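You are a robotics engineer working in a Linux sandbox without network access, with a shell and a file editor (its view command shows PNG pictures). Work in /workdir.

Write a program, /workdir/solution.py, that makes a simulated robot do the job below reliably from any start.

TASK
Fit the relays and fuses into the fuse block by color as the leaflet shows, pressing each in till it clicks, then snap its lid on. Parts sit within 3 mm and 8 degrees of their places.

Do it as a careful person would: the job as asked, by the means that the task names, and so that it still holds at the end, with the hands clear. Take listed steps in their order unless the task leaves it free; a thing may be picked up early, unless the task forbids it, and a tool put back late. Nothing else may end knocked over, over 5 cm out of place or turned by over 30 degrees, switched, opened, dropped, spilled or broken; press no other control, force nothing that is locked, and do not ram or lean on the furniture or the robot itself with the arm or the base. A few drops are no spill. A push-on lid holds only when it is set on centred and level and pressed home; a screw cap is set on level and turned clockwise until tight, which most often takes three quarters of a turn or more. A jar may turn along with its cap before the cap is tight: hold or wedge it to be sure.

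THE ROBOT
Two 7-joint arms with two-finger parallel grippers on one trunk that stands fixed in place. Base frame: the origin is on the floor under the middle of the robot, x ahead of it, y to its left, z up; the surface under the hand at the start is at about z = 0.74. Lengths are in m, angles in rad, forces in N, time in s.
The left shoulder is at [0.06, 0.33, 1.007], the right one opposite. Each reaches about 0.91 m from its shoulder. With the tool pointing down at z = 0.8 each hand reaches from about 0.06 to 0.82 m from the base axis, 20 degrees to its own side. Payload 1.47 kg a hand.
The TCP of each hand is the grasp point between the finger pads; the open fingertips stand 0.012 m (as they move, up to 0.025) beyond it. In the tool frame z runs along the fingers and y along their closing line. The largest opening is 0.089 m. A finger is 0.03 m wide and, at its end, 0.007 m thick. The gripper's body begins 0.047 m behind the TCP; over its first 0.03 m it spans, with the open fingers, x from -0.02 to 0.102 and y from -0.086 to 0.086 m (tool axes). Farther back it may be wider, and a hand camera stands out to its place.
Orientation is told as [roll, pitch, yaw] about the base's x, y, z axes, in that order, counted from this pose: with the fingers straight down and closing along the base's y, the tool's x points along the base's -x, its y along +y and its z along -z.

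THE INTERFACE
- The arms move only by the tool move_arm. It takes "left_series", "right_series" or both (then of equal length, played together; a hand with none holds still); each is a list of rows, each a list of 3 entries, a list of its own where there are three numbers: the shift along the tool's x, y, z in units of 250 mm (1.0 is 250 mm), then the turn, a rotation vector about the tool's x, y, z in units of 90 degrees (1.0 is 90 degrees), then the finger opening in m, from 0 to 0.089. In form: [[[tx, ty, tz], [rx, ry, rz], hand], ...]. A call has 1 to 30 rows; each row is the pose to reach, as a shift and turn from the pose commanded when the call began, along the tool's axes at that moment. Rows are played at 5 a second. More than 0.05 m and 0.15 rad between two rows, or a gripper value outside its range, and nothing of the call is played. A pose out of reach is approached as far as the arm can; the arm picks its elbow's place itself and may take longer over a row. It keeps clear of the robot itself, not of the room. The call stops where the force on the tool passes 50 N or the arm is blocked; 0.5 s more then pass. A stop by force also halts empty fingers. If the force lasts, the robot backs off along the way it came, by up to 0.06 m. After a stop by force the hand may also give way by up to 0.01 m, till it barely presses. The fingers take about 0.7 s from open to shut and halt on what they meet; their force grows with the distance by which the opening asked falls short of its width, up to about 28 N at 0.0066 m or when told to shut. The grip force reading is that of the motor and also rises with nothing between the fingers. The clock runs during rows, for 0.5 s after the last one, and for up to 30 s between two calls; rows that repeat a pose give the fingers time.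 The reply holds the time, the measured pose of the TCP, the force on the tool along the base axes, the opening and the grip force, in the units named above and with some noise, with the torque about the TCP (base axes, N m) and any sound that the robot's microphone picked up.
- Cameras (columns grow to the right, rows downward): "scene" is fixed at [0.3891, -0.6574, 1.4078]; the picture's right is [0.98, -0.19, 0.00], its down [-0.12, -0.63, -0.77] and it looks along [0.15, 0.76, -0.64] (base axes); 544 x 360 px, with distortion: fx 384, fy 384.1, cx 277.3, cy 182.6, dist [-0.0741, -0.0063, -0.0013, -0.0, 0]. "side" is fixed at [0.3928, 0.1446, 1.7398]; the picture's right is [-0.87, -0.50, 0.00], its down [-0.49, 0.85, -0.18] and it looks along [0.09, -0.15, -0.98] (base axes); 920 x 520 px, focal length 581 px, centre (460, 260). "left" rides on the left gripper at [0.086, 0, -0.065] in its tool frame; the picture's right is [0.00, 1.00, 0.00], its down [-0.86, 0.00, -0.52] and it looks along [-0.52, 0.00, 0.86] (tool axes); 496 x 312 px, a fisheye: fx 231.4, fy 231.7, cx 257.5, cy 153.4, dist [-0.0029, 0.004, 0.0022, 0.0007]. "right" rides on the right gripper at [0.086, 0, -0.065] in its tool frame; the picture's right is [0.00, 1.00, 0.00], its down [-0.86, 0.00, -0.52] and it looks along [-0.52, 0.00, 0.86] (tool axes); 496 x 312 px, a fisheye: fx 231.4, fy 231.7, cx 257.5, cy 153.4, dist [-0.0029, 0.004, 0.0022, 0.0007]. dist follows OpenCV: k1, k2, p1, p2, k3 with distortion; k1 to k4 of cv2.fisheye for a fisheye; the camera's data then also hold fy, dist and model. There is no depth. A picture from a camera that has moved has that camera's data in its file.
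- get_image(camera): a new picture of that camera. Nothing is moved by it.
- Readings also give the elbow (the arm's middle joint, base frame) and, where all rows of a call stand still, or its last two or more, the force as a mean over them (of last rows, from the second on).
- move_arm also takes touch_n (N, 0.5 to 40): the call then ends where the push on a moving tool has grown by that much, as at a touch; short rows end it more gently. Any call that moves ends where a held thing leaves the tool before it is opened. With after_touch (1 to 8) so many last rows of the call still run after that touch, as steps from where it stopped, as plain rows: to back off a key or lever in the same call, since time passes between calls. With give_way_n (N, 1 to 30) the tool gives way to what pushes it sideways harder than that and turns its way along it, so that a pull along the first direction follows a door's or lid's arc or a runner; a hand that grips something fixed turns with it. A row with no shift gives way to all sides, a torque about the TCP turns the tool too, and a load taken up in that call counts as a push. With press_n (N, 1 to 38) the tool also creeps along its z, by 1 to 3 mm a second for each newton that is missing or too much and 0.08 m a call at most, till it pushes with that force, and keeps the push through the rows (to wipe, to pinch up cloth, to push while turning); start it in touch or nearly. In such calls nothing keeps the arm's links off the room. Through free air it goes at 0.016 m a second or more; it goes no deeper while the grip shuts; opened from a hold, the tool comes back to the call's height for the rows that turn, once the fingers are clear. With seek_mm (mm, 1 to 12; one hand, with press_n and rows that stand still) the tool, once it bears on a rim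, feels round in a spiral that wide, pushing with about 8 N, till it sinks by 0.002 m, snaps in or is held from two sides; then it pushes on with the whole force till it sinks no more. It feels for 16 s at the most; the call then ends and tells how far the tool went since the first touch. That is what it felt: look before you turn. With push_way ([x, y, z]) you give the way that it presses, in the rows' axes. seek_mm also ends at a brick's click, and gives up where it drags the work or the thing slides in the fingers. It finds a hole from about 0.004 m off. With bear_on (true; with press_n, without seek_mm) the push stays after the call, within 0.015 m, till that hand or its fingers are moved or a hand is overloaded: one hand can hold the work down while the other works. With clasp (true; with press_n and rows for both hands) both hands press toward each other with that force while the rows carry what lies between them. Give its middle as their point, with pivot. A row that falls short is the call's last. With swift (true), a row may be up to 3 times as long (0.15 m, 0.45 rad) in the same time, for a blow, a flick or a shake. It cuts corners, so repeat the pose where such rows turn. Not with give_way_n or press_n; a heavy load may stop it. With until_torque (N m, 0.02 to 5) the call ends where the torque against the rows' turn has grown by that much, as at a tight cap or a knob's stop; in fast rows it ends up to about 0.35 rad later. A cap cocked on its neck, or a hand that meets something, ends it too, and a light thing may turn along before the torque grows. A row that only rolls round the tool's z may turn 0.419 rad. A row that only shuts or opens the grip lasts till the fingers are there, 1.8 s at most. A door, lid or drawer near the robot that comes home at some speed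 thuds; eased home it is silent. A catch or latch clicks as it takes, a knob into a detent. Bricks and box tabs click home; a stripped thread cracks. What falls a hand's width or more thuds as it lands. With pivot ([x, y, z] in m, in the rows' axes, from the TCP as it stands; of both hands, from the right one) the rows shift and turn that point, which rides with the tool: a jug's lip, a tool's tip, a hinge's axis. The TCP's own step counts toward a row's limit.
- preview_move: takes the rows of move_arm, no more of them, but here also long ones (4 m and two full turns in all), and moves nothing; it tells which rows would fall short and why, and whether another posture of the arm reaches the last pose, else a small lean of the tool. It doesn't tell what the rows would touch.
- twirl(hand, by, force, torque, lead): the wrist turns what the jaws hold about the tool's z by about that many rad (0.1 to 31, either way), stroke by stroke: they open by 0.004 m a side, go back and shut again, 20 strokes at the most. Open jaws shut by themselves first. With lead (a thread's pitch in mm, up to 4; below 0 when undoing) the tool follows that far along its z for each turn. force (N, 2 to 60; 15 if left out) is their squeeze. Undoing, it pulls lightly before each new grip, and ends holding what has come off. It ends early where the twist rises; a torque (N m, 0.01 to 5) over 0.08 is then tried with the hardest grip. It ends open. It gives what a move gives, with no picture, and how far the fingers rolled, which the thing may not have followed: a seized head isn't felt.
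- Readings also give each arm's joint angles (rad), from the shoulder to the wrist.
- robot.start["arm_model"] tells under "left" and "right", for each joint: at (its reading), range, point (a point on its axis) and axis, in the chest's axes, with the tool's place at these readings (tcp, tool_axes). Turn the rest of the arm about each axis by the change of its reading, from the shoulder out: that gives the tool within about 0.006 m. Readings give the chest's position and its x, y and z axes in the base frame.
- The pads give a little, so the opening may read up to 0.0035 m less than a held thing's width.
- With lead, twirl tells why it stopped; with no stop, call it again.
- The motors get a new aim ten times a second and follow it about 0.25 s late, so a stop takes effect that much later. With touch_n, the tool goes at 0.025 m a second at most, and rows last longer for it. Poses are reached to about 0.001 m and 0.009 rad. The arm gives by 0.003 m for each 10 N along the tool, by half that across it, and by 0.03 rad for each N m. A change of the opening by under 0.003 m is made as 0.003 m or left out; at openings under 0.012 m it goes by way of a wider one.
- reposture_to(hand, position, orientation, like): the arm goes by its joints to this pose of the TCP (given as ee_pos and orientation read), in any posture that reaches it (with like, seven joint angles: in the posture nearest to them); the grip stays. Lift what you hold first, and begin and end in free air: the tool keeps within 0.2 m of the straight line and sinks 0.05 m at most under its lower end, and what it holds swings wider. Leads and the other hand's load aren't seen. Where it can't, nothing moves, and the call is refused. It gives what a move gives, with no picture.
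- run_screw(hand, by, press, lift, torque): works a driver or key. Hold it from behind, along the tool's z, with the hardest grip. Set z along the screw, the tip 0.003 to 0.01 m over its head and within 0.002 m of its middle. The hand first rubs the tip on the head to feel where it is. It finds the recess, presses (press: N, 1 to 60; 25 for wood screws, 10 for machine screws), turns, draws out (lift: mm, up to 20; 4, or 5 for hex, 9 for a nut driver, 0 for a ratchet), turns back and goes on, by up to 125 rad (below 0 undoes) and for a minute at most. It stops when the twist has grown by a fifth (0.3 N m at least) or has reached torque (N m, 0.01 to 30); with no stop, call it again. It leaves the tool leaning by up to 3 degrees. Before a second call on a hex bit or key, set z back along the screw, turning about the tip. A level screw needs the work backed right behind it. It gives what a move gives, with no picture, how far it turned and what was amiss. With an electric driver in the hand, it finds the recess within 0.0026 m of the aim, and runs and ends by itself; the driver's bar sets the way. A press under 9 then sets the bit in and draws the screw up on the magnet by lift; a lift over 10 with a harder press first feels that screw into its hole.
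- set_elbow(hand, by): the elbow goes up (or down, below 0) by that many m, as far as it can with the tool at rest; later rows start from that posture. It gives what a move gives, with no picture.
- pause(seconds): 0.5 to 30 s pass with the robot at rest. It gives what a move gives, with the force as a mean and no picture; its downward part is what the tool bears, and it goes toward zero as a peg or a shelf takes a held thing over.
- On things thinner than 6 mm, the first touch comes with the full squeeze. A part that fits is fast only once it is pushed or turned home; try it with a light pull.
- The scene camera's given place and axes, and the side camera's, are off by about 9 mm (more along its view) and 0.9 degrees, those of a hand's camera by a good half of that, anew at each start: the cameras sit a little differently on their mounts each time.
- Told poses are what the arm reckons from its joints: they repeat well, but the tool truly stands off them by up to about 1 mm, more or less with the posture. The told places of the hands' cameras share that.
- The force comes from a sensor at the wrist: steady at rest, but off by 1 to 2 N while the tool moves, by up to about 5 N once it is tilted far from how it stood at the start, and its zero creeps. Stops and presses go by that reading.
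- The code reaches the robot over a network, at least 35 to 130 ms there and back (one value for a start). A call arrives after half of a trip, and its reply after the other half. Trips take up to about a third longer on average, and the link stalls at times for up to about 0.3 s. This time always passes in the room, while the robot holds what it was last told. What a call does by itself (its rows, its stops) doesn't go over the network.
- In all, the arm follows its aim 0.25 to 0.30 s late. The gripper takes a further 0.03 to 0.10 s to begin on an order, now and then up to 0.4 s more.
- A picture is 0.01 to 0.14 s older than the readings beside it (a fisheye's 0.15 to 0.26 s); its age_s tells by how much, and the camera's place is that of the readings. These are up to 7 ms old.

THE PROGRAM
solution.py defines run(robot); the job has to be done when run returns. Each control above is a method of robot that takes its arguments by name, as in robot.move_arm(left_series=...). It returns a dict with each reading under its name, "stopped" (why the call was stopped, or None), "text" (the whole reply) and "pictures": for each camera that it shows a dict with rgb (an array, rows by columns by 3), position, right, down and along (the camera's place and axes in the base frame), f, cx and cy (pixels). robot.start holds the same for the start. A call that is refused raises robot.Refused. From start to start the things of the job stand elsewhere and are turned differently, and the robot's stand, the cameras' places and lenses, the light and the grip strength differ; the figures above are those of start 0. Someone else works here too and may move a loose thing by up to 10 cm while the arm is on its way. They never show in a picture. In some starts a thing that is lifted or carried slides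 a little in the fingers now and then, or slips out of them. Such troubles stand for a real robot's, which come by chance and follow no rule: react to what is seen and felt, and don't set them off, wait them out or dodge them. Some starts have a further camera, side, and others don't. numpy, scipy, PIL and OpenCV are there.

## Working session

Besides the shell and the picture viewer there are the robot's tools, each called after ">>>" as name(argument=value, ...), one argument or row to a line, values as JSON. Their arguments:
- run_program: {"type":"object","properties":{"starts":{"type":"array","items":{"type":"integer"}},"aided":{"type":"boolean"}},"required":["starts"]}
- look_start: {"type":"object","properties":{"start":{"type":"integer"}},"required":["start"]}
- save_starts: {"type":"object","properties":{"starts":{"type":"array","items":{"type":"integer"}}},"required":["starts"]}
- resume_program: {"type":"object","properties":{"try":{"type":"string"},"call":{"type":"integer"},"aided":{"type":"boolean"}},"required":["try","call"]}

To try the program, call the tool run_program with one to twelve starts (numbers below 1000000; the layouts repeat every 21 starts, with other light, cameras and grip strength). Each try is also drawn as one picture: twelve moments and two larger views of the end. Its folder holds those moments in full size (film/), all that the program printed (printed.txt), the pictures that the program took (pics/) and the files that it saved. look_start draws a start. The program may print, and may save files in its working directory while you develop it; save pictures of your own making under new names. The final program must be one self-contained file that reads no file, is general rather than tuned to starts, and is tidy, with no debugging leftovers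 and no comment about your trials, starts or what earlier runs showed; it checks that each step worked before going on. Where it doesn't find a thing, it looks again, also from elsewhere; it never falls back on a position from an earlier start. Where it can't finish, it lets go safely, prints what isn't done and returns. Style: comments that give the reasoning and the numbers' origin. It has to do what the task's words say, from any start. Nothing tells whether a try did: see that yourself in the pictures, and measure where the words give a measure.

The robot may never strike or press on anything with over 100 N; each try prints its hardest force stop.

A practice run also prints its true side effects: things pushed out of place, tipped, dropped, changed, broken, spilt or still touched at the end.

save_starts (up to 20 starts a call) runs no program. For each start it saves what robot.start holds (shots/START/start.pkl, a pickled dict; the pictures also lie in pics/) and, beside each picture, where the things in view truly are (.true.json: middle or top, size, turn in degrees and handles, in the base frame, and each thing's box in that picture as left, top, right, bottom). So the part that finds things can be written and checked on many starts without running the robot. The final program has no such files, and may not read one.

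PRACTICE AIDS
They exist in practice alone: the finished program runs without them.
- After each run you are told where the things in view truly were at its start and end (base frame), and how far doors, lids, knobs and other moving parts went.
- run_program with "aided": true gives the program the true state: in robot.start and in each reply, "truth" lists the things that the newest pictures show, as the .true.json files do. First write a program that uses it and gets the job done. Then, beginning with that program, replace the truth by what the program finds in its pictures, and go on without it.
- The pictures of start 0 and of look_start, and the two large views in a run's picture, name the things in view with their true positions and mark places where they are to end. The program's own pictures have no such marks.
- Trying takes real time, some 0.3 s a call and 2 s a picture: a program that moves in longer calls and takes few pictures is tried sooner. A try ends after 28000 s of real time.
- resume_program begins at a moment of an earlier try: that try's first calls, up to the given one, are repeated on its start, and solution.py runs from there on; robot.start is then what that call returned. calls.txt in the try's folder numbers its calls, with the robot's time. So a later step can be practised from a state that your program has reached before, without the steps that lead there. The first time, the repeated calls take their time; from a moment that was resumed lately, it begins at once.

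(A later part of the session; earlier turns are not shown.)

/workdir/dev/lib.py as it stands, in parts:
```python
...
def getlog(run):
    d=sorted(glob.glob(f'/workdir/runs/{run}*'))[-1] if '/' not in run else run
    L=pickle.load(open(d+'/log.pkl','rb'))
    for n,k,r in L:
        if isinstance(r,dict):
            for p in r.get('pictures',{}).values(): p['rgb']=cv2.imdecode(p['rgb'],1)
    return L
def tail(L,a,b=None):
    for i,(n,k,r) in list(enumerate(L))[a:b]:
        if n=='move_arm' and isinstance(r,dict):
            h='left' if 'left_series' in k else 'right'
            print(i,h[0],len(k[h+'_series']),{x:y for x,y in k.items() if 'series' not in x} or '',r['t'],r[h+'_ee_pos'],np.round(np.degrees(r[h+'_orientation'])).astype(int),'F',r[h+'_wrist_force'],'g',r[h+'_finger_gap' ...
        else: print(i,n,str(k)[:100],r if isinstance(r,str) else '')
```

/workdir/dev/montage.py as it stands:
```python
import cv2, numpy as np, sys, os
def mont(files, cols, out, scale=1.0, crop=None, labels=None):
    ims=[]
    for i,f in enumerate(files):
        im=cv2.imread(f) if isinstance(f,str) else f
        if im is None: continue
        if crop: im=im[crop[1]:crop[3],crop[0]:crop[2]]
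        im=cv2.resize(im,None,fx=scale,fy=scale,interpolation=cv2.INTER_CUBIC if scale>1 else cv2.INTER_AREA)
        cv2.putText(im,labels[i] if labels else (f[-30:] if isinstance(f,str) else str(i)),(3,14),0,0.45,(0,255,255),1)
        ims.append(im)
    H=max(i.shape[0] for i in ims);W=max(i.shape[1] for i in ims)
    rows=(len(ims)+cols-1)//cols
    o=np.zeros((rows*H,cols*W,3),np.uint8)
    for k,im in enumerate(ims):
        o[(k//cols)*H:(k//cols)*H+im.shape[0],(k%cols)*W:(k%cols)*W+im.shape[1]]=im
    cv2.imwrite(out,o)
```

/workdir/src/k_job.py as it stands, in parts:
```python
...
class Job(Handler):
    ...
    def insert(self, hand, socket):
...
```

View /workdir/runs/016_start0/film.png

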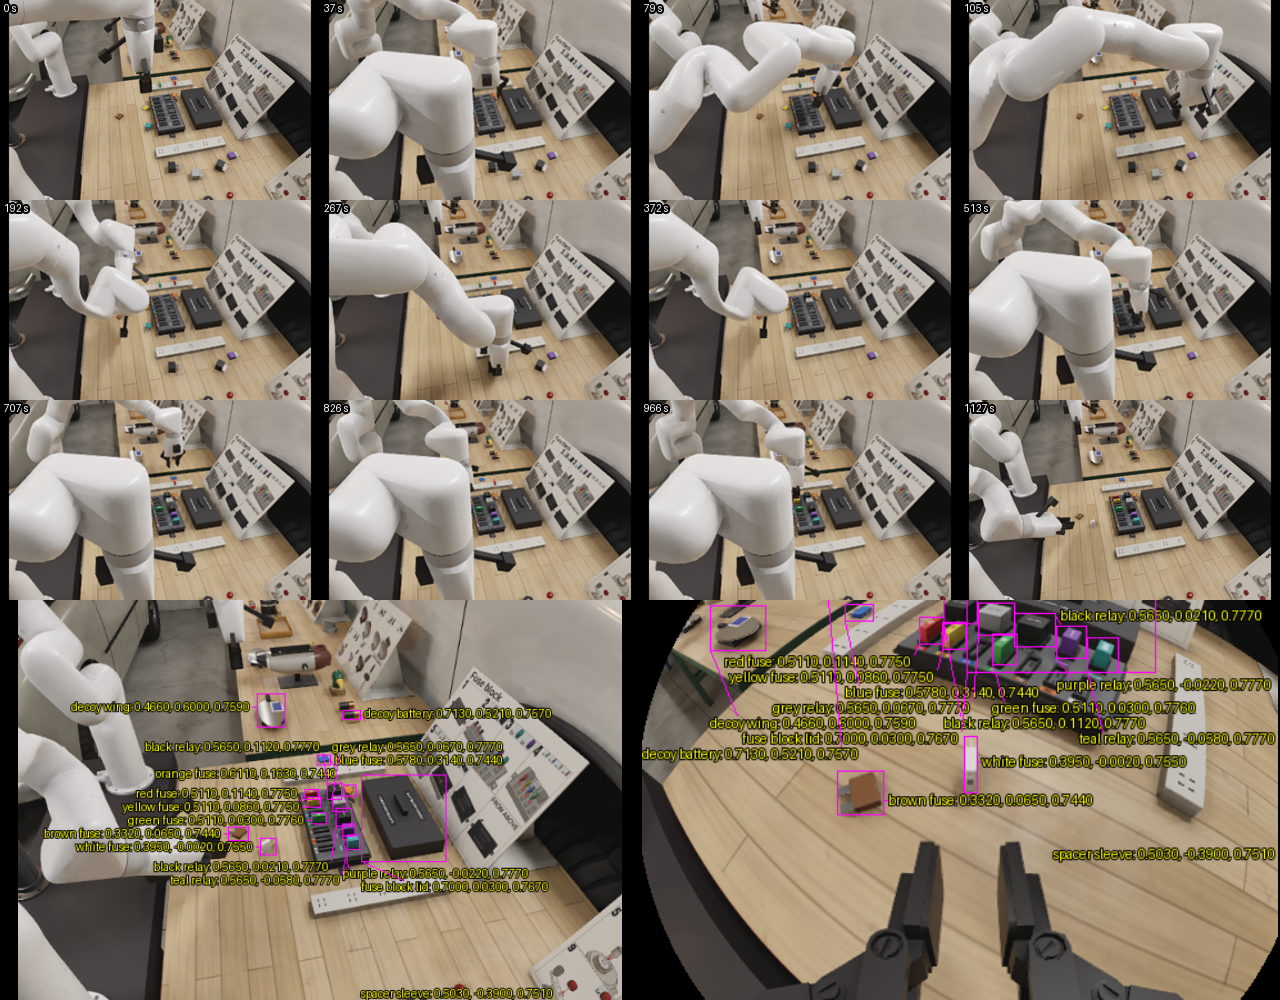

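```bash
cd /workdir; cut -c1-150 runs/016_start0/printed.txt | head -230
```

```text
missing [] t 126.1
grey pass right room 7.0 t 126.1
   confirm grey 0.68 1.05 [ 0.  -0.7]
   take right pass short 0.9 [0.5 0.2 0.2]
   gap 28.0 of 28.0 [0.3 0.1 0.2]
   measure right 2 0.30 [-1.4 -0.1  0.3] 2.2 deg
   taker short 0.4 depth 11.5 [-0.5  0.1  0.7]
   gap 28.5 of 28.0 [-0.3  0.   0.7] [ 1.  -1.6 -0.1]
   measure left 2 0.13 [-0.1  0.3  0. ] 0.0 deg
   block 7 0.23 [ 3.6  0.  -4.1]
   measure left 1 0.54 [-0.1  0.1  7.8] 0.4 deg
      press [-0.5  0.9  3.4] [0.7 2.4 0.2] 0
      press [-0.3  1.   3.4] [-0.5  3.3  2. ] 0
      press [-0.2  1.2  3.1] [-0.7  2.4  3.2] 0
      press [0.1 1.2 2.7] [0.1 2.1 4.1] 0
      press [0.1 1.2 2.3] [-0.6  2.4  5.8] 0
      press [0.5 1.4 0.3] [0.  1.1 4.9] 0
      press [0.5 1.4 0.3] [-1.4  1.8  7.4] 0
      press [ 0.3  1.6 -0.7] [-2.1  2.   9. ] 0
      press [ 0.2  1.6 -0.7] [-1.6  1.7 10.2] 0
      press [ 0.1  1.3 -1.2] [-2.6  2.3 12.6] 0
      press [ 0.2  1.3 -1.3] [-3.6  1.5 15.1] 0
      press [ 0.1  1.3 -1.3] [-2.4  1.4 15.9] 0
      press [ 0.1  1.3 -1.3] [-4.2  2.2 19.5] 0
      press [ 0.1  1.2 -3.7] [-1.4  1.1 15.6] 0
      press [ 0.1  1.  -5.4] [-1.1  0.7 15.6] 1
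black pass right room 7.0 t 246.9
   confirm black 0.63 1.12 [-0.1 -1. ]
   take right pass short 0.9 [0.  0.  0.5]
   gap 28.0 of 28.0 [0.1 0.1 0.4]
   measure right 2 0.19 [-0.9 -0.2 -0. ] 0.9 deg
   taker short 0.5 depth 11.5 [-0.1 -0.2  0.8]
   gap 28.0 of 28.0 [-1.2  0.8  0.8] [ 1.7 -2.6  0.3]
   measure left 2 0.15 [-0.1 -0.1 -1.5] 2.7 deg
   block 8 0.31 [ 3.   0.2 -4.5]
   measure left 1 0.30 [1.1 0.4 5.8] 1.2 deg
      press [0.3 0.3 3.3] [ 1.1  0.4 -0.3] 0
      press [0.4 0.2 3.3] [-0.1  0.5  2.3] 0
      press [0.6 0.2 3. ] [-1.4  1.   5.3] 0
      press [0.3 0.4 2.6] [-0.5  0.7  6.2] 0
      press [0.8 0.3 1.9] [-1.   1.3  7.1] 0
      press [ 1.   0.4 -0.1] [-0.8  1.   7.2] 0
      press [ 0.9  0.4 -0.1] [-0.4  0.8  8.1] 0
      press [ 1.   0.4 -0.6] [-1.4  1.3 10.6] 0
      press [ 1.1  0.4 -0.6] [-3.   1.9 13.5] 0
      press [ 1.2  0.5 -1.4] [-2.6  1.  13.7] 0
      press [ 1.   0.3 -1.4] [-2.   1.1 15.4] 0
      press [ 1.   0.2 -1.5] [-3.5  1.3 17.4] 0
      press [ 0.9  0.3 -1.6] [-3.   1.4 20.2] 0
      press [ 1.2  0.1 -1.8] [-3.6  1.7 21.1] 0
      press [ 1.   0.2 -1.9] [-3.   1.4 22.9] 0
      press [ 0.8  0.2 -5.8] [-1.4  0.6 19.2] 1
black pass right room 6.5 t 344.0
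   confirm black 0.54 1.06 [ 0.2 -1.2]
   take right pass short 0.7 [-0.2 -0.1  0.1]
   gap 28.0 of 28.0 [ 0.  -0.2  0.2]
   measure right 2 0.19 [-1.6 -0.1  2.6] 1.1 deg
   taker short 0.3 depth 11.0 [-0.8 -0.2  0.6]
   gap 28.8 of 28.0 [0.3 2.6 0.5] [ 0.2 -5.1  2.1]
   measure left 2 0.15 [ 0.   0.8 -0.5] 2.3 deg
   block 5 0.20 [ 4.2  0.1 -3.8]
   measure left 1 0.30 [2.5 0.9 8.4] 1.6 deg
      press [0.9 0.5 4.5] [2.3 1.3 0.2] 0
      press [1.1 0.5 4.5] [0.8 1.3 2.2] 0
      press [1.5 0.5 3.9] [-0.3  1.3  4.8] 0
      press [1.5 0.5 3.8] [0.  1.5 6.6] 0
      press [1.8 0.5 3.7] [-0.2  2.3  7.3] 0
      press [1.9 0.6 2.5] [-0.9  2.1  8.1] 0
      press [1.7 0.7 0.4] [0.8 0.6 7.4] 0
      press [1.9 0.7 0.4] [-1.1  1.7 10. ] 0
      press [ 1.8  0.7 -0.1] [-0.7  2.1 11.7] 0
      press [ 1.9  0.7 -0.1] [-2.1  2.5 14. ] 0
      press [ 1.7  0.7 -0.6] [-2.1  2.5 14.4] 0
      press [ 1.6  0.8 -0.7] [-1.5  1.6 16. ] 0
      press [ 1.6  0.8 -0.7] [-3.1  2.3 19. ] 0
      press [ 1.5  0.9 -0.8] [-2.   2.1 19.8] 0
      press [ 1.5  0.9 -0.9] [-2.5  2.4 21.5] 0
      press [ 2.   0.9 -4.9] [-1.3  0.6 18.1] 1
teal pass right room 4.3 t 436.4
   confirm teal 0.56 1.18 [ 0.  -0.3]
   take right pass short 0.7 [ 0.1 -0.2  0.3]
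   gap 23.2 of 23.0 [ 0.  -0.1  0.6]
   measure right 2 0.47 [-0.  -0.2 -0.9] 0.1 deg
   taker short 1.2 depth 14.0 [-0.5 -0.7  0.5]
   gap 15.7 of 16.0 [-0.7  0.3  0.8] [ 1.2 -2.4 -0.3]
   measure left 2 0.20 [0.5 0.3 0.1] 1.3 deg
   block 0 inf [0. 0. 0.]
   measure left 1 0.42 [2.9 0.8 9.1] 0.1 deg
      press [0.6 0.2 5.7] [ 0.8 -0.6  0.7] 0
      press [0.7 0.  5.3] [2.3 0.1 2. ] 0
      press [ 1.2 -0.2  5.2] [0.5 0.9 5.4] 0
      press [ 1.2 -0.1  5. ] [0.8 0.9 6.8] 0
      press [ 1.4 -0.1  4.8] [0.7 1.  7.6] 0
      press [1.6 0.1 3.2] [0.4 1.2 8.4] 0
      press [1.7 0.1 3.1] [-0.5  2.  10. ] 0
      press [ 1.8 -0.1  1.2] [-0.3  1.9  9.6] 0
      press [1.8 0.  1.1] [-0.9  1.1 11. ] 0
      press [ 2.  -0.1  0.6] [-1.6  2.  13.3] 0
      press [1.9 0.  0.6] [-1.3  2.  15. ] 0
      press [1.9 0.  0.6] [-1.7  2.7 16.2] 0
      press [1.9 0.1 0.5] [-2.   1.9 17.3] 0
      press [ 1.7  0.3 -0.9] [-1.3  1.6 18.1] 0
      press [ 1.7  0.3 -0.9] [-1.9  2.3 19.8] 0
      press [ 1.7  0.3 -0.9] [-3.3  3.2 22.8] 0
      press [ 1.6  0.4 -1. ] [-2.6  1.8 23.3] 0
      press [ 1.6  0.5 -1. ] [-3.7  2.6 26.2] 0
      press [ 1.5  0.5 -1. ] [-2.5  2.3 26.9] 0
      press [ 1.5  0.5 -1.1] [-2.9  2.6 28. ] 0
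      press [ 1.4  0.2 -4.9] [-1.   0.1 25.5] 1
purple pass right room 7.0 t 535.9
   confirm purple 0.85 1.19 [-0.2 -0.8]
   take right pass short 1.0 [0.1 0.1 0.6]
   gap 22.7 of 23.0 [-0.1  0.   0.6]
   measure right 2 0.43 [-0.2  0.1 -0.1] 0.2 deg
   taker short 0.4 depth 11.0 [-0.5 -0.2  0.5]
   gap 15.7 of 16.0 [-1.  -0.4  0.5] [ 1.3 -1.1  0. ]
   measure left 2 0.28 [ 0.6  1.1 -0. ] 0.1 deg
   block 1 inf [0. 0. 0.]
   measure left 1 0.41 [2.  0.6 5.1] 0.3 deg
      press [0.7 0.1 5.2] [ 2.4 -0.9  1.1] 0
      press [1. 0. 5.] [0.3 0.6 4. ] 0
      press [0.9 0.  5. ] [1.3 0.5 4.8] 0
      press [1.  0.  4.8] [0.8 0.7 6.4] 0
      press [1.6 0.  3.3] [-0.4  1.2  7.6] 0
      press [ 1.7 -0.1  2.8] [-0.8  1.4  9.1] 0
      press [1.9 0.  0.9] [-0.1  1.2  8.6] 0
      press [1.9 0.1 0.8] [-0.7  0.5  9.6] 0
      press [1.7 0.1 0.8] [-0.4  0.4 11.7] 0
      press [1.7 0.1 0.8] [-0.8  0.9 13.6] 0
      press [1.9 0.  0. ] [-1.8  1.4 15.3] 0
      press [1.9 0.  0. ] [-2.   1.9 16.7] 0
      press [1.8 0.  0. ] [-2.4  2.6 19.1] 0
      press [ 1.8  0.  -0.1] [-2.9  3.  20.5] 0
      press [ 1.9  0.5 -3.8] [ 0.2  0.2 15.7] 1
green fit left room 7.0 t 631.8
   confirm green 0.68 0.40 [-1.3 -0.3]
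   take left fit short 0.4 [0.  0.  0.2]
   gap 9.1 of 9.0 [1.  0.2 0.1]
   block 7 0.10 [ 4.1 -0.3 -3.4]
   measure left 1 0.28 [2.4 1.  4.3] 5.2 deg
      press [0.9 0.3 5.7] [ 2.8 -1.2 -0.4] 0
      press [ 1.4 -0.   5. ] [ 1.  -0.4  2.9] 0
      press [ 1.4 -0.   4.9] [ 1.3 -0.3  3.4] 0
      press [ 2.1 -0.3  3.7] [ 1.7 -0.2  5. ] 0
      press [ 2.5 -0.4  3.2] [0.9 0.6 6.2] 0
      press [ 3.  -0.5  1.1] [ 2.  -0.2  4.7] 0
      press [ 2.8 -0.4  0.4] [-0.4  0.6  8.3] 0
      press [ 2.8 -0.3  0.4] [1.  0.7 8.7] 0
      press [ 2.8 -0.4  0.3] [-2.7  2.6 13. ] 0
      press [ 2.7 -0.3  0. ] [-1.5  1.1 13.3] 0
      press [ 2.7 -0.3  0. ] [-3.3  2.1 17.1] 0
      press [ 2.5 -0.4 -0.5] [-2.5  2.  17.7] 0
      press [ 2.5 -0.4 -0.5] [-3.2  2.6 20.1] 0
      press [ 2.6 -0.2 -1.2] [-2.1  1.5 20. ] 0
      press [ 2.5 -0.1 -1.4] [-2.9  1.8 22. ] 0
      press [ 2.5 -0.2 -1.5] [-4.7  2.7 26. ] 0
      press [ 2.2 -0.1 -2.4] [-3.3  2.2 25.1] 0
      press [ 2.2 -0.1 -2.4] [-3.8  2.8 26.9] 0
      press [ 1.9 -0.1 -4.3] [-2.6  2.2 26. ] 1
blue pass left room 7.0 t 699.3
   confirm blue 0.47 1.22 [-1.2  2.6]
   take left pass short 0.6 [-0.2 -0.2  0.2]
   gap 24.8 of 29.0 [-0.3 -0.3  0. ]
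TROUBLE ('blue', -29, 28) the left hand has no proper hold
   confirm red 0.77 0.31 [-1.5  0.1]
blue pass left room 7.0 t 737.8
   confirm blue 0.51 1.05 [-2.8  6.3]
   take left pass short 0.7 [-0.1 -0.1  0.1]
   gap 0.0 of 29.0 [ 0.  -0.1  0.1]
TROUBLE ('blue', -29, 28) the left hand has no proper hold
   confirm red 0.77 0.33 [-0.4 -0.9]
yellow pass left room 4.8 t 775.7
   confirm yellow 0.62 0.91 [-3.5  4.3]
   take left pass short 0.3 [-0.5 -0.2 -0.1]
   gap 24.8 of 29.0 [-0.1 -0.5 -0.1]
TROUBLE ('yellow', -29, 56) the left hand has no proper hold
yellow move left room 3.3 t 811.6
   confirm yellow 0.58 1.18 [-0.2  2.8]
   take left move short 0.4 [-0.2 -0.2  0.4]
   gap 33.9 of 34.0 [-0.2 -0.2  0.5]
   down -0.2 [-0.1  0.5  0. ]
   laid 1.31 [-0.7 -0.4  0.2]
yellow pass left room 7.0 t 840.4
   confirm yellow 1.31 0.88 [-1.   8.3]
   take left pass short 0.2 [-0.3 -0.2  0.1]
   gap 29.1 of 29.0 [0.7 0.3 2.6]
   measure left 2 0.50 [0.8 1.3 0.4] 4.8 deg
   taker short 0.5 depth 9.0 [ 0.8 -0.9  0.2]
   gap 9.1 of 9.0 [ 0.7 -2.3  0. ] [-0.7  0.9  1.1]
   measure right 2 0.41 [ 1.1 -0.  -1.2] 0.5 deg
   block 6 0.07 [0.3 0.2 0.1]
   measure right 1 0.35 [-0.8 -0.4 -4.2] 3.7 deg
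      press [ 0.2 -0.3  8.6] [-0.1  0.4  0.1] 0
      press [ 0.2 -0.2  8.6] [-0.6  0.   2.6] 0
      press [ 0.  -0.4  7.4] [-0.3 -0.4  4.1] 0
      press [ 0.1 -0.4  6.9] [-1.3 -0.7  5.2] 0
      press [ 0.3 -0.4  6.6] [-2.3 -1.7  7.4] 0
      press [-0.2 -0.3  4.4] [-0.6 -1.2  5.5] 0
      press [-0.2 -0.2  4.2] [-1.7 -2.1  8.3] 0
      press [-0.3 -0.3  3.9] [-1.6 -1.4  9.4] 0
      press [-0.4 -0.5  4. ] [-2.4 -1.9 11.2] 0
      press [-0.4 -0.5  3.8] [-2.9 -2.5 12.4] 0
      press [-0.6 -0.6  3.7] [-1.8 -1.9 15. ] 0
      press [-0.6 -0.6  3.7] [-2.5 -2.4 16.7] 0
      press [-0.7 -0.6  3.6] [-2.9 -2.  19.1] 0
      press [-0.7 -0.6  3.6] [-3.6 -2.6 20.8] 0
      press [-0.8 -0.6  3.5] [-3.1 -3.  21.7] 0
      press [-0.7 -0.4  3.1] [-3.8 -3.2 24.1] 0
      press [-0.8 -0.5  3.1] [-3.3 -3.8 25.1] 0
      press [-0.9 -0.5  3. ] [-4.1 -3.5 27.7] 0
      press [-1.  -0.6  2.9] [-3.5 -2.3 28.3] 0
      press [-1.2 -0.6  2.8] [-2.6 -2.5 29.3] 0
      press [-1.2 -0.9  2.8] [-3.  -2.2 31.6] 0
red fit left room 7.0 t 925.6
   confirm red 0.77 0.58 [-0.6 -2.8]
   take left fit short 0.8 [ 0.1 -0.3  0.1]
   gap 9.1 of 9.0 [ 0.5 -0.4 -0.2]
   block 4 0.19 [ 3.7 -0.3 -4.1]
   measure left 1 0.26 [-0.1  1.1  4.9] 1.1 deg
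      press [0.6 0.1 9.7] [ 2.3 -0.1 -0.5] 0
      press [1.  0.2 8.7] [1.5 0.  0.3] 0
      press [1.3 0.2 8.4] [0.7 0.4 2.1] 0
      press [1.7 0.2 7.5] [2.3 0.  3.6] 0
      press [2.2 0.1 7. ] [1.5 0.4 4.6] 0
      press [ 2.7 -0.1  5.5] [1.8 0.2 4.3] 0
      press [ 3.1 -0.1  3.5] [0.6 0.7 4.6] 0
      press [ 3.  -0.1  3.1] [1.3 0.5 6.3] 0
      press [ 3.  -0.   2.5] [-0.7  1.1  8.5] 0
      press [3.1 0.2 2. ] [-0.3  0.2 10.4] 0
      press [ 3.3 -0.1  1.5] [-0.9  0.3 11.3] 0
```

```bash
cd /workdir; cut -c1-150 runs/016_start0/printed.txt | tail -n +245 | grep -v "press" | head -40; echo ------; cut -c1-150 runs/016_start3/printed.txt | head -70
```

```text
   taker short 0.6 depth 11.0 [ 0.6 -1.2  0.3]
   gap 8.8 of 9.0 [0.5 0.2 0.9] [-0.6 -1.5 -0.5]
   measure right 2 0.16 [ 0.1 -0.4  0.6] 4.2 deg
   block 4 0.02 [0.4 0.1 0.3]
   measure right 1 0.46 [ 0.1 -0.5 -5.6] 3.0 deg
TROUBLE ('white', -29, -84) it did not click
   down -1.6 [ 0.3 -0.1  0.3]
   laid 0.41 [-9.4 -4.9 -5.3]
TROUBLE in recovery it did not stay where it was put
TROUBLE ('white', -29, -84) no clear way for the right hand
orange pass left room 1.9 t 1127.2
TROUBLE ('orange', -29, -56) no clear way for the right hand
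orange pass left room 1.9 t 1127.2
TROUBLE ('orange', -29, -56) no clear way for the right hand
TROUBLE ('brown', -29, -28) no way to take it
TROUBLE ('brown', -29, -28) no way to take it
seated 8 1127.2
------
missing [] t 126.6
grey pass right room 7.0 t 126.6
   confirm grey 0.69 0.93 [-0.6 -0.2]
   take right pass short 0.2 [ 0.3 -0.7  0. ]
   gap 28.2 of 28.0 [ 0.7 -0.9  0.6]
   measure right 2 0.26 [ 0.5 -0.3 -0.5] 1.5 deg
   taker short 0.5 depth 11.0 [-0.2  0.2  0. ]
   gap 28.2 of 28.0 [-0.1  1.4  0. ] [3.1 0.6 0.4]
   measure left 2 0.20 [ 0.4  0.1 -0.1] 0.5 deg
   block 7 0.11 [ 0.1 -0.1 -1.1]
   measure left 1 0.55 [-1.8  0.3  2.3] 0.4 deg
      press [ 0.4 -0.3  8.1] [-0.1  0.2  0.3] 0
      press [ 0.6 -0.4  8.1] [0.  0.1 2.3] 0
      press [ 0.6 -0.5  8.1] [-1.7  1.   5.7] 0
      press [ 0.5 -0.4  8. ] [-0.8  1.   6.4] 0
      press [ 0.5 -0.3  8. ] [-2.3  1.   9.3] 0
      press [ 0.6 -0.3  8. ] [-3.   1.3 10.8] 0
      press [ 0.5 -0.3  8. ] [-2.8  1.6 13.1] 0
      press [ 0.5 -0.3  8. ] [-3.4  2.1 14.5] 0
      press [ 0.3 -0.5  8. ] [-4.7  2.8 17.7] 0
      press [ 0.1 -0.4  7.9] [-3.5  2.7 18.2] 0
      press [-0.  -0.2  7.9] [-3.2  2.  19.9] 0
      press [-0.  -0.2  7.9] [-3.7  2.3 21.3] 0
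      press [-0.1 -0.1  7.9] [-3.9  2.8 23.8] 0
      press [-0.1  0.   7.9] [-4.4  3.3 25.3] 0
      press [-0.2  0.3  7.6] [-4.2  3.7 27.6] 0
      press [-0.4  0.4  7.6] [-2.   1.  27.8] 0
      press [-0.5  0.4  7.5] [-3.5  2.3 30.2] 0
      press [-1.   0.3  7. ] [-3.5  2.3 31.6] 0
      press [-1.9  0.3  5.8] [-4.9  3.  32.7] 0
      press [-3.1  0.2  4.3] [-6.   2.6 32.2] 0
      press [-4.2  0.3  3. ] [-5.7  0.8 32.3] 0
      press [-6.8  0.3 -1.4] [-7.4  0.8 29.8] 0
      press [-8.8  0.4 -5.3] [-4.8 -0.2 25.3] 0
      press [-8.8  0.4 -5.3] [-5.9  0.6 28.3] 0
      press [-8.8  0.3 -5.4] [-5.4  0.7 30.6] 0
      press [-8.8  0.4 -5.4] [-4.3  0.5 31.4] 0
      press [-8.9  0.4 -5.5] [-4.3  0.8 33.8] 0
      press [-8.9  0.4 -5.6] [-5.1  1.4 35.3] 0
      press [-8.9  0.4 -5.8] [-3.9  1.  35.9] 0
      press [-8.8  0.5 -7.6] [-1.9  0.  35.3] 0
      press [-8.5  0.6 -8.9] [-2.   0.1 35.9] 0
      press [-8.5  0.6 -9.4] [-0.2 -0.8 35.7] 0
      press [ -8.7   0.5 -10. ] [-0.9 -0.3 37.2] 0
      press [ -8.7   0.5 -10.1] [-2.   0.3 39. ] 0
      press [ -8.6   0.5 -10.1] [-3.7  1.4 42.2] 0
TROUBLE ('grey', 25, 36) it did not click
   down -4.1 [0.1 0.2 0.1]
   laid 0.70 [-10.9   7.9  -2.3]
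grey pass right room 7.0 t 281.0
TROUBLE ('grey', 25, 36) no clear way for the left hand
black pass right room 7.0 t 281.0
TROUBLE ('black', 25, 82) no clear way for the left hand
black pass right room 7.0 t 281.0
TROUBLE ('black', 25, 82) no clear way for the left hand
black pass right room 7.0 t 281.0
TROUBLE ('black', 25, -10) no clear way for the left hand
black pass right room 7.0 t 281.0
TROUBLE ('black', 25, -10) no clear way for the left hand
teal move right room 7.0 t 281.0
TROUBLE ('teal', 25, -88) no clear way for the left hand
teal move right room 7.0 t 281.0
TROUBLE ('teal', 25, -88) no clear way for the left hand
purple pass right room 7.0 t 281.0
TROUBLE ('purple', 25, -52) no clear way for the left hand
purple pass right room 7.0 t 281.0
TROUBLE ('purple', 25, -52) no clear way for the left hand
green move left room 7.0 t 281.0
TROUBLE ('green', -29, 0) no clear way for the left hand
green move left room 7.0 t 281.0
```

```bash
cd /workdir; cat > /tmp/q.py <<'E'
import sys; sys.path.insert(0,'/workdir/dev')
from lib import *
L=getlog('016_start0')
for i,(n,k,r) in enumerate(L):
    if n=='move_arm' and isinstance(r,dict) and r['stopped'] and 'touch' not in r['stopped']:
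        tail(L,i-3,i+2); print()
E
python /tmp/q.py | cut -c1-420
```

```text
138 l 2  213.5 [0.5654, 0.0665, 0.8337] [  0   0 180] F [0.1, 0.0, 0.4] g 0.0285 j [ 0.7  0.5 -0.3  1.8  0.2  0.9  0.4]  
139 l 2  214.5 [0.5666, 0.0666, 0.834] [  0   1 180] F [0.0, -0.2, 0.5] g 0.0285 j [ 0.7  0.5 -0.3  1.8  0.2  0.9  0.4]  
140 l 2  215.5 [0.5666, 0.0665, 0.8339] [  0   1 180] F [-0.1, -0.1, 0.2] g 0.0285 j [ 0.7  0.5 -0.3  1.8  0.2  0.9  0.4]  
141 l 11 {'touch_n': 3.0} 218.1 [0.5652, 0.0672, 0.8201] [  0   1 180] F [0.8, 1.8, 0.3] g 0.028 j [ 0.7  0.5 -0.3  1.8  0.2  0.8  0.4] stopped in row 10 (left hand): the force on the tool changed by as much as was asked; the commanded pose now lies on the row's line, as far along as the tool got ["stopped in row 10 (left hand): the force on the tool changed by as much as was asked; the commanded pose now lies on the
142 l 2  219.1 [0.5651, 0.0671, 0.8201] [  0   1 180] F [0.6, 2.3, 0.4] g 0.028 j [ 0.7  0.5 -0.3  1.8  0.2  0.8  0.4]  

210 l 2  309.0 [0.5654, 0.1123, 0.8312] [  0  -1 180] F [-0.4, -0.3, 0.2] g 0.028 j [ 0.3  0.4  0.1  1.9 -0.1  0.9  0.4]  
211 l 2  310.0 [0.5663, 0.1121, 0.8312] [  0  -1 180] F [-0.3, -0.3, 0.3] g 0.028 j [ 0.3  0.4  0.1  1.9 -0.1  0.9  0.4]  
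212 l 2  311.0 [0.5664, 0.1123, 0.8312] [  0  -1 180] F [-0.1, -0.4, 0.5] g 0.028 j [ 0.3  0.4  0.1  1.9 -0.1  0.9  0.4]  
213 l 11 {'touch_n': 3.0} 313.7 [0.566, 0.1125, 0.8177] [  0  -1 180] F [1.0, -0.3, 0.5] g 0.028 j [ 0.3  0.5  0.1  1.9 -0.1  0.8  0.4] stopped in row 11 (left hand): the force on the tool changed by as much as was asked; the commanded pose now lies on the row's line, as far along as the tool got ["stopped in row 11 (left hand): the force on the tool changed by as much as was asked; the commanded pose now lies on the
214 l 2  314.7 [0.566, 0.1125, 0.8177] [  0  -1 180] F [1.0, 0.0, 0.2] g 0.028 j [ 0.3  0.5  0.1  1.9 -0.1  0.8  0.4]  

280 l 2  401.6 [0.5646, 0.0199, 0.8345] [  0  -2 180] F [-0.4, -0.2, 0.2] g 0.028 j [ 0.6  0.6 -0.   1.6  0.   1.   0.5]  
281 l 2  402.6 [0.5658, 0.0199, 0.835] [  0  -2 180] F [0.1, 0.2, 0.4] g 0.028 j [ 0.6  0.6 -0.   1.6  0.1  1.   0.5]  
282 l 2  403.6 [0.5658, 0.0201, 0.8349] [  0  -2 180] F [-0.1, -0.1, 0.4] g 0.028 j [ 0.6  0.6 -0.   1.6  0.1  1.   0.5]  
283 l 11 {'touch_n': 3.0} 406.3 [0.5665, 0.0208, 0.822] [  0  -1 180] F [0.4, 0.2, 0.6] g 0.028 j [ 0.6  0.6 -0.   1.7  0.   0.9  0.5] stopped in row 10 (left hand): the force on the tool changed by as much as was asked; the commanded pose now lies on the row's line, as far along as the tool got ["stopped in row 10 (left hand): the force on the tool changed by as much as was asked; the commanded pose now lies on the 
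284 l 2  407.3 [0.5661, 0.0207, 0.8223] [  0  -1 180] F [2.2, 1.2, 0.6] g 0.028 j [ 0.6  0.6 -0.   1.7  0.   0.9  0.5]  

352 l 2  495.3 [0.564, -0.0576, 0.8321] [  0  -1 180] F [0.0, -0.3, 0.3] g 0.0157 j [ 0.9  0.7 -0.3  1.4  0.2  1.1  0.5]  
353 l 2  496.3 [0.5642, -0.0587, 0.8337] [  0  -1 180] F [0.0, -0.2, 0.3] g 0.0157 j [ 0.8  0.7 -0.3  1.4  0.2  1.1  0.5]  
354 l 2  497.3 [0.5641, -0.0586, 0.8336] [  0  -1 180] F [-0.2, -0.1, -0.2] g 0.0157 j [ 0.8  0.7 -0.3  1.4  0.2  1.1  0.5]  
355 l 11 {'touch_n': 3.0} 499.9 [0.5647, -0.0576, 0.8214] [  0  -1 180] F [0.9, -0.8, 0.6] g 0.0157 j [ 0.8  0.8 -0.3  1.4  0.2  1.   0.5] stopped in row 10 (left hand): the force on the tool changed by as much as was asked; the commanded pose now lies on the row's line, as far along as the tool got ["stopped in row 10 (left hand): the force on the tool changed by as much as was asked; the commanded pose now lies on 
356 l 2  500.9 [0.5647, -0.0576, 0.8215] [  0  -1 180] F [0.6, -0.7, 0.5] g 0.0157 j [ 0.8  0.8 -0.3  1.4  0.2  1.   0.5]  

430 l 2  598.3 [0.564, -0.0221, 0.8317] [   0   -1 -180] F [0.0, 0.0, 0.2] g 0.0157 j [ 0.7  0.6 -0.1  1.6  0.1  1.   0.6]  
431 l 2  599.3 [0.5629, -0.0221, 0.8318] [  0   0 180] F [0.1, 0.2, 0.0] g 0.0157 j [ 0.7  0.6 -0.1  1.6  0.   1.   0.6]  
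432 l 2  600.3 [0.5629, -0.0222, 0.8318] [  0   0 180] F [-0.1, 0.1, 0.0] g 0.0157 j [ 0.7  0.6 -0.1  1.6  0.   1.   0.6]  
433 l 11 {'touch_n': 3.0} 602.9 [0.5646, -0.0217, 0.8198] [  0   0 180] F [2.2, -0.7, 0.9] g 0.0157 j [ 0.7  0.6 -0.1  1.6  0.   0.9  0.6] stopped in row 10 (left hand): the force on the tool changed by as much as was asked; the commanded pose now lies on the row's line, as far along as the tool got ["stopped in row 10 (left hand): the force on the tool changed by as much as was asked; the commanded pose now lies on 
434 l 2  604.0 [0.5645, -0.0217, 0.8199] [  0   0 180] F [2.3, -0.8, 1.1] g 0.0157 j [ 0.7  0.6 -0.1  1.6  0.   0.9  0.6]  

478 l 2  660.5 [0.5138, 0.0298, 0.8277] [  0  -6 180] F [0.0, -0.1, 0.3] g 0.0091 j [0.5 0.5 0.1 1.8 0.  0.9 0.6]  
479 l 2  661.6 [0.5134, 0.0311, 0.8279] [   0   -5 -180] F [-0.1, -0.3, 0.0] g 0.0088 j [0.5 0.5 0.1 1.8 0.  0.9 0.6]  
480 l 2  662.6 [0.5137, 0.031, 0.8281] [   0   -5 -180] F [-0.2, -0.2, 0.1] g 0.0088 j [0.5 0.5 0.1 1.8 0.  0.9 0.6]  
481 l 11 {'touch_n': 3.0} 665.1 [0.5145, 0.0306, 0.8164] [   0   -5 -180] F [0.4, -0.1, 0.9] g 0.0088 j [0.5 0.5 0.1 1.8 0.  0.9 0.6] stopped in row 9 (left hand): the force on the tool changed by as much as was asked; the commanded pose now lies on the row's line, as far along as the tool got ["stopped in row 9 (left hand): the force on the tool changed by as much as was asked; the commanded pose now lies on the row
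482 l 2  666.1 [0.5145, 0.0305, 0.8167] [   0   -5 -180] F [2.6, -1.4, -0.3] g 0.0088 j [0.5 0.5 0.1 1.8 0.  0.9 0.6]  

591 l 12  828.9 [0.3883, 0.015, 0.8371] [  0   0 150] F [-0.1, 0.2, -0.1] g 0.0339 j [ 0.5  0.1  0.2  2.3 -0.1  0.7  0.3]  
592 l 2  829.9 [0.3883, 0.0148, 0.8367] [  0   0 150] F [-0.2, -0.3, 0.0] g 0.0339 j [ 0.5  0.2  0.2  2.3 -0.1  0.7  0.3]  
593 l 7  831.9 [0.3886, 0.0148, 0.7852] [  0   0 150] F [0.0, -0.1, -0.1] g 0.0339 j [ 0.5  0.3  0.2  2.3 -0.1  0.6  0.3]  
594 l 14 {'touch_n': 3.0} 835.1 [0.3892, 0.0139, 0.7669] [  0   0 150] F [-0.3, -0.1, 0.2] g 0.0339 j [ 0.6  0.3  0.2  2.3 -0.1  0.5  0.3] stopped in row 13 (left hand): the force on the tool changed by as much as was asked; the commanded pose now lies on the row's line, as far along as the tool got ["stopped in row 13 (left hand): the force on the tool changed by as much as was asked; the commanded pose now lies on 
595 l 2  836.1 [0.3892, 0.0139, 0.7669] [  0   0 150] F [-0.3, 0.2, 0.0] g 0.0339 j [ 0.6  0.3  0.2  2.3 -0.1  0.5  0.3]  

637 r 2  891.5 [0.5133, 0.0866, 0.82] [  0  -3 180] F [-0.1, 0.1, 0.4] g 0.0088 j [ 0.8  0.7 -0.   1.5  0.1  1.   0.7]  
638 r 2  892.5 [0.5134, 0.0866, 0.8201] [  0  -3 180] F [-0.1, 0.1, 0.3] g 0.0088 j [ 0.8  0.7 -0.   1.5  0.1  1.   0.7]  
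639 r 2  893.6 [0.5134, 0.0866, 0.8201] [  0  -3 180] F [-0.2, 0.1, 0.3] g 0.0088 j [ 0.8  0.7 -0.   1.5  0.1  1.   0.7]  
640 r 11 {'touch_n': 3.0} 895.8 [0.5138, 0.0859, 0.812] [  0  -3 180] F [-0.3, 0.7, 0.5] g 0.0088 j [ 0.7  0.7 -0.   1.5  0.1  1.   0.7] stopped in row 8 (right hand): the force on the tool changed by as much as was asked; the commanded pose now lies on the row's line, as far along as the tool got ["stopped in row 8 (right hand): the force on the tool changed by as much as was asked; the commanded pose now lies on th
641 r 2  896.8 [0.5139, 0.0859, 0.812] [  0  -3 180] F [-0.3, 0.5, 0.4] g 0.0088 j [ 0.7  0.7 -0.   1.5  0.1  1.   0.7]  

659 r 3  918.6 [0.5127, 0.0856, 0.8063] [ -1  -2 180] F [-3.7, -2.2, 28.6] g 0.0088 j [ 0.8  0.7 -0.   1.6  0.1  0.9  0.7]  
660 r 3  919.8 [0.5125, 0.0856, 0.8062] [ -1  -2 180] F [-2.8, -2.4, 29.6] g 0.0088 j [ 0.8  0.7 -0.   1.6  0.1  0.9  0.7]  
661 r 3  921.0 [0.5125, 0.0853, 0.8062] [ -1  -2 180] F [-3.2, -2.1, 31.9] g 0.0088 j [ 0.8  0.7 -0.   1.6  0.1  0.9  0.7]  
662 r 3  922.0 [0.512, 0.0855, 0.8016] [ -1  -1 180] F [-0.1, 0.4, 0.7] g 0.0088 j [ 0.8  0.7 -0.   1.6  0.1  0.9  0.7] stopped in row 2 (right hand): the force on the tool passed its limit at 69 N (the readings are from after the stop); the commanded pose is now the measured one ['heard: snap', 'stops so far: 1, the hardest at 69 N', 'stopped in row 2 (right hand): the force on the tool passed its limit at 69 N (the
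663 r 2  923.2 [0.5121, 0.0854, 0.8016] [ -1  -2 180] F [-0.4, 0.3, 0.2] g 0.016 j [ 0.7  0.7 -0.   1.6  0.1  0.9  0.7]  ['stops so far: 1, the hardest at 69 N']

690 l 2  961.6 [0.5129, 0.1141, 0.829] [   0   -1 -180] F [0.1, -0.4, 0.0] g 0.0088 j [ 0.8  0.3 -0.4  2.1  0.2  0.8  0.3]  ['stops so far: 1, the hardest at 69 N']
691 l 2  962.6 [0.514, 0.1141, 0.828] [  0  -1 180] F [-0.1, -0.4, 0.1] g 0.0088 j [ 0.8  0.3 -0.4  2.1  0.2  0.8  0.3]  ['stops so far: 1, the hardest at 69 N']
692 l 2  963.6 [0.5139, 0.1141, 0.828] [  0  -1 180] F [0.0, -0.3, 0.1] g 0.0088 j [ 0.8  0.3 -0.4  2.1  0.2  0.8  0.3]  ['stops so far: 1, the hardest at 69 N']
693 l 11 {'touch_n': 3.0} 965.6 [0.514, 0.1143, 0.8209] [   0   -1 -180] F [1.5, -0.2, -0.5] g 0.0088 j [ 0.8  0.3 -0.4  2.1  0.2  0.8  0.3] stopped in row 7 (left hand): the force on the tool changed by as much as was asked; the commanded pose now lies on the row's line, as far along as the tool got ['stops so far: 1, the hardest at 69 N', "stopped in row 7 (left hand): the force on the tool changed by as much as wa
694 l 2  966.6 [0.5138, 0.1143, 0.8213] [   0   -1 -180] F [2.3, -0.4, -0.4] g 0.0088 j [ 0.8  0.3 -0.4  2.1  0.2  0.8  0.3]  ['stops so far: 1, the hardest at 69 N']

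729 l 19  1016.1 [0.4054, 0.0038, 0.8351] [  0   0 150] F [0.1, -0.2, 0.2] g 0.0339 j [ 0.4  0.2  0.3  2.2 -0.1  0.7  0.3]  ['stops so far: 1, the hardest at 69 N']
730 l 2  1017.2 [0.4058, 0.004, 0.835] [  0   0 150] F [-0.1, -0.2, 0.0] g 0.0339 j [ 0.4  0.2  0.3  2.2 -0.1  0.7  0.3]  ['stops so far: 1, the hardest at 69 N']
731 l 7  1019.2 [0.4053, 0.0044, 0.7847] [  0   0 150] F [-0.3, 0.2, 0.0] g 0.0339 j [ 0.4  0.3  0.3  2.2 -0.2  0.6  0.4]  ['stops so far: 1, the hardest at 69 N']
732 l 13 {'touch_n': 3.0} 1022.3 [0.4053, 0.0044, 0.7667] [  0   0 150] F [0.1, 0.1, 0.6] g 0.0339 j [ 0.5  0.4  0.3  2.2 -0.2  0.6  0.4] stopped in row 13 (left hand): the force on the tool changed by as much as was asked; the commanded pose now lies on the row's line, as far along as the tool got ['stops so far: 1, the hardest at 69 N', "stopped in row 13 (left hand): the force on the tool changed by as much as was
733 l 2  1023.3 [0.4053, 0.0044, 0.7667] [  0   0 150] F [0.2, 0.1, 0.3] g 0.0339 j [ 0.5  0.4  0.3  2.2 -0.2  0.6  0.4]  ['stops so far: 1, the hardest at 69 N']

779 r 2  1083.0 [0.5134, -0.0542, 0.8186] [  0  -3 180] F [-0.2, 0.5, 0.7] g 0.0088 j [ 0.7  0.4 -0.1  1.9  0.1  0.8  0.5]  ['stops so far: 1, the hardest at 69 N']
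780 r 2  1084.0 [0.513, -0.0542, 0.8167] [   0   -3 -180] F [-0.2, 0.4, 0.6] g 0.0088 j [ 0.7  0.4 -0.1  1.9  0.1  0.8  0.5]  ['stops so far: 1, the hardest at 69 N']
781 r 2  1085.0 [0.5131, -0.054, 0.8168] [   0   -3 -180] F [-0.2, 0.4, 0.6] g 0.0088 j [ 0.7  0.4 -0.1  1.9  0.1  0.8  0.5]  ['stops so far: 1, the hardest at 69 N']
782 r 11 {'touch_n': 3.0} 1087.1 [0.5132, -0.0543, 0.808] [  0  -3 180] F [0.8, 0.1, 0.4] g 0.0088 j [ 0.7  0.4 -0.1  1.9  0.1  0.8  0.5] stopped in row 8 (right hand): the force on the tool changed by as much as was asked; the commanded pose now lies on the row's line, as far along as the tool got ['stops so far: 1, the hardest at 69 N', "stopped in row 8 (right hand): the force on the tool changed by as much as was
783 r 2  1088.1 [0.5132, -0.0543, 0.8081] [  0  -3 180] F [0.6, -0.1, 0.5] g 0.0088 j [ 0.7  0.4 -0.1  1.9  0.1  0.8  0.5]  ['stops so far: 1, the hardest at 69 N']

797 r 3  1105.2 [0.5126, -0.0543, 0.8046] [  0  -2 180] F [-5.1, -2.6, 26.2] g 0.0088 j [ 0.7  0.4 -0.1  2.   0.1  0.8  0.5]  ['stops so far: 1, the hardest at 69 N']
798 r 3  1106.4 [0.5124, -0.0544, 0.8044] [  0  -2 180] F [-4.2, -2.2, 28.3] g 0.0088 j [ 0.7  0.4 -0.1  2.   0.1  0.8  0.5]  ['stops so far: 1, the hardest at 69 N']
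799 r 3  1107.6 [0.5124, -0.0548, 0.804] [ -1  -2 180] F [-4.1, -0.9, 29.5] g 0.0088 j [ 0.7  0.4 -0.1  2.   0.1  0.8  0.5]  ['stops so far: 1, the hardest at 69 N']
800 r 3  1108.8 [0.5115, -0.0546, 0.8018] [ -1  -1 180] F [-1.0, -0.2, 1.8] g 0.0088 j [ 0.7  0.4 -0.1  2.   0.1  0.8  0.5] stopped in row 3 (right hand): the force on the tool passed its limit at 56 N (the readings are from after the stop); the commanded pose is now the measured one ['stops so far: 2, the hardest at 69 N', 'stopped in row 3 (right hand): the force on the tool passed its limit at 56 N (the readings a
801 r 7  1110.8 [0.5127, -0.055, 0.851] [ -1  -2 180] F [-0.1, 0.3, 0.3] g 0.0088 j [ 0.7  0.4 -0.1  1.9  0.1  0.9  0.5]  ['stops so far: 2, the hardest at 69 N']

802 r 14  1114.6 [0.3857, -0.0078, 0.8411] [   0   60 -150] F [0.3, -2.8, 1.7] g 0.0088 j [ 0.7  0.   0.2  2.6 -2.6  0.6  2.9]  ['stops so far: 2, the hardest at 69 N']
803 r 2  1115.7 [0.3861, -0.008, 0.8416] [   0   60 -150] F [0.2, -2.8, 1.8] g 0.0088 j [ 0.7  0.   0.2  2.6 -2.6  0.6  2.9]  ['stops so far: 2, the hardest at 69 N']
804 r 7  1117.7 [0.3869, -0.0076, 0.7886] [   0   60 -150] F [0.1, -3.1, 2.0] g 0.0088 j [ 0.7  0.2  0.2  2.6 -2.7  0.8  3. ]  ['stops so far: 2, the hardest at 69 N']
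805 r 13 {'touch_n': 3.0} 1120.9 [0.3871, -0.0073, 0.7697] [   1   60 -149] F [0.6, -2.8, 2.4] g 0.0088 j [ 0.7  0.3  0.2  2.6 -2.7  0.9  3. ] stopped in row 13 (right hand): the force on the tool changed by as much as was asked; the commanded pose now lies on the row's line, as far along as the tool got ['stops so far: 2, the hardest at 69 N', "stopped in row 13 (right hand): the force on the tool changed by as much
806 r 2  1122.0 [0.3871, -0.0073, 0.7697] [   1   60 -149] F [0.5, -2.9, 2.1] g 0.0088 j [ 0.7  0.3  0.2  2.6 -2.7  0.9  3. ]  ['stops so far: 2, the hardest at 69 N']
```

```bash
cd /workdir; for r in 005 006 007 008 009 010; do echo == $r; wc -l runs/${r}_start0/printed.txt; done; cut -c1-130 runs/009_start0/printed.txt | head -120
```

```text
== 005
125 runs/005_start0/printed.txt
== 006
39 runs/006_start0/printed.txt
== 007
17 runs/007_start0/printed.txt
== 008
175 runs/008_start0/printed.txt
== 009
8 runs/009_start0/printed.txt
== 010
32 runs/010_start0/printed.txt
[-1.15463195e-16  1.00155501e+00  4.85440424e-03]
 [0.42, -0.0006, 1.0301] F [0.9, -2.6, -0.1] gap 0.0888 0.1 []
 [0.4194, -0.0201, 1.091] F [0.8, -2.4, 0.1] gap 0.0888 0.0 ['stops so far: 1, the hardest at 57 N']
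 [0.3739, 0.0002, 0.7731] F [0.4, -0.7, 0.8] gap 0.0888 0.0 ['stops so far: 1, the hardest at 57 N']
 [0.6199, -0.1164, 0.8138] F [0.7, -0.9, 0.3] gap 0.0888 0.1 ['stops so far: 1, the hardest at 57 N']
 [0.7557, -0.2143, 0.908] F [1.2, -1.7, 0.2] gap 0.0888 0.1 ['stops so far: 1, the hardest at 57 N']
 [0.6142, 0.1299, 0.8358] F [0.1, 0.1, 0.0] gap 0.0403 0.1 ['stops so far: 1, the hardest at 57 N']
 [0.6001, 0.1805, 0.8146] F [0.0, -0.1, 0.5] gap 0.0403 0.1 ['stops so far: 1, the hardest at 57 N']
```

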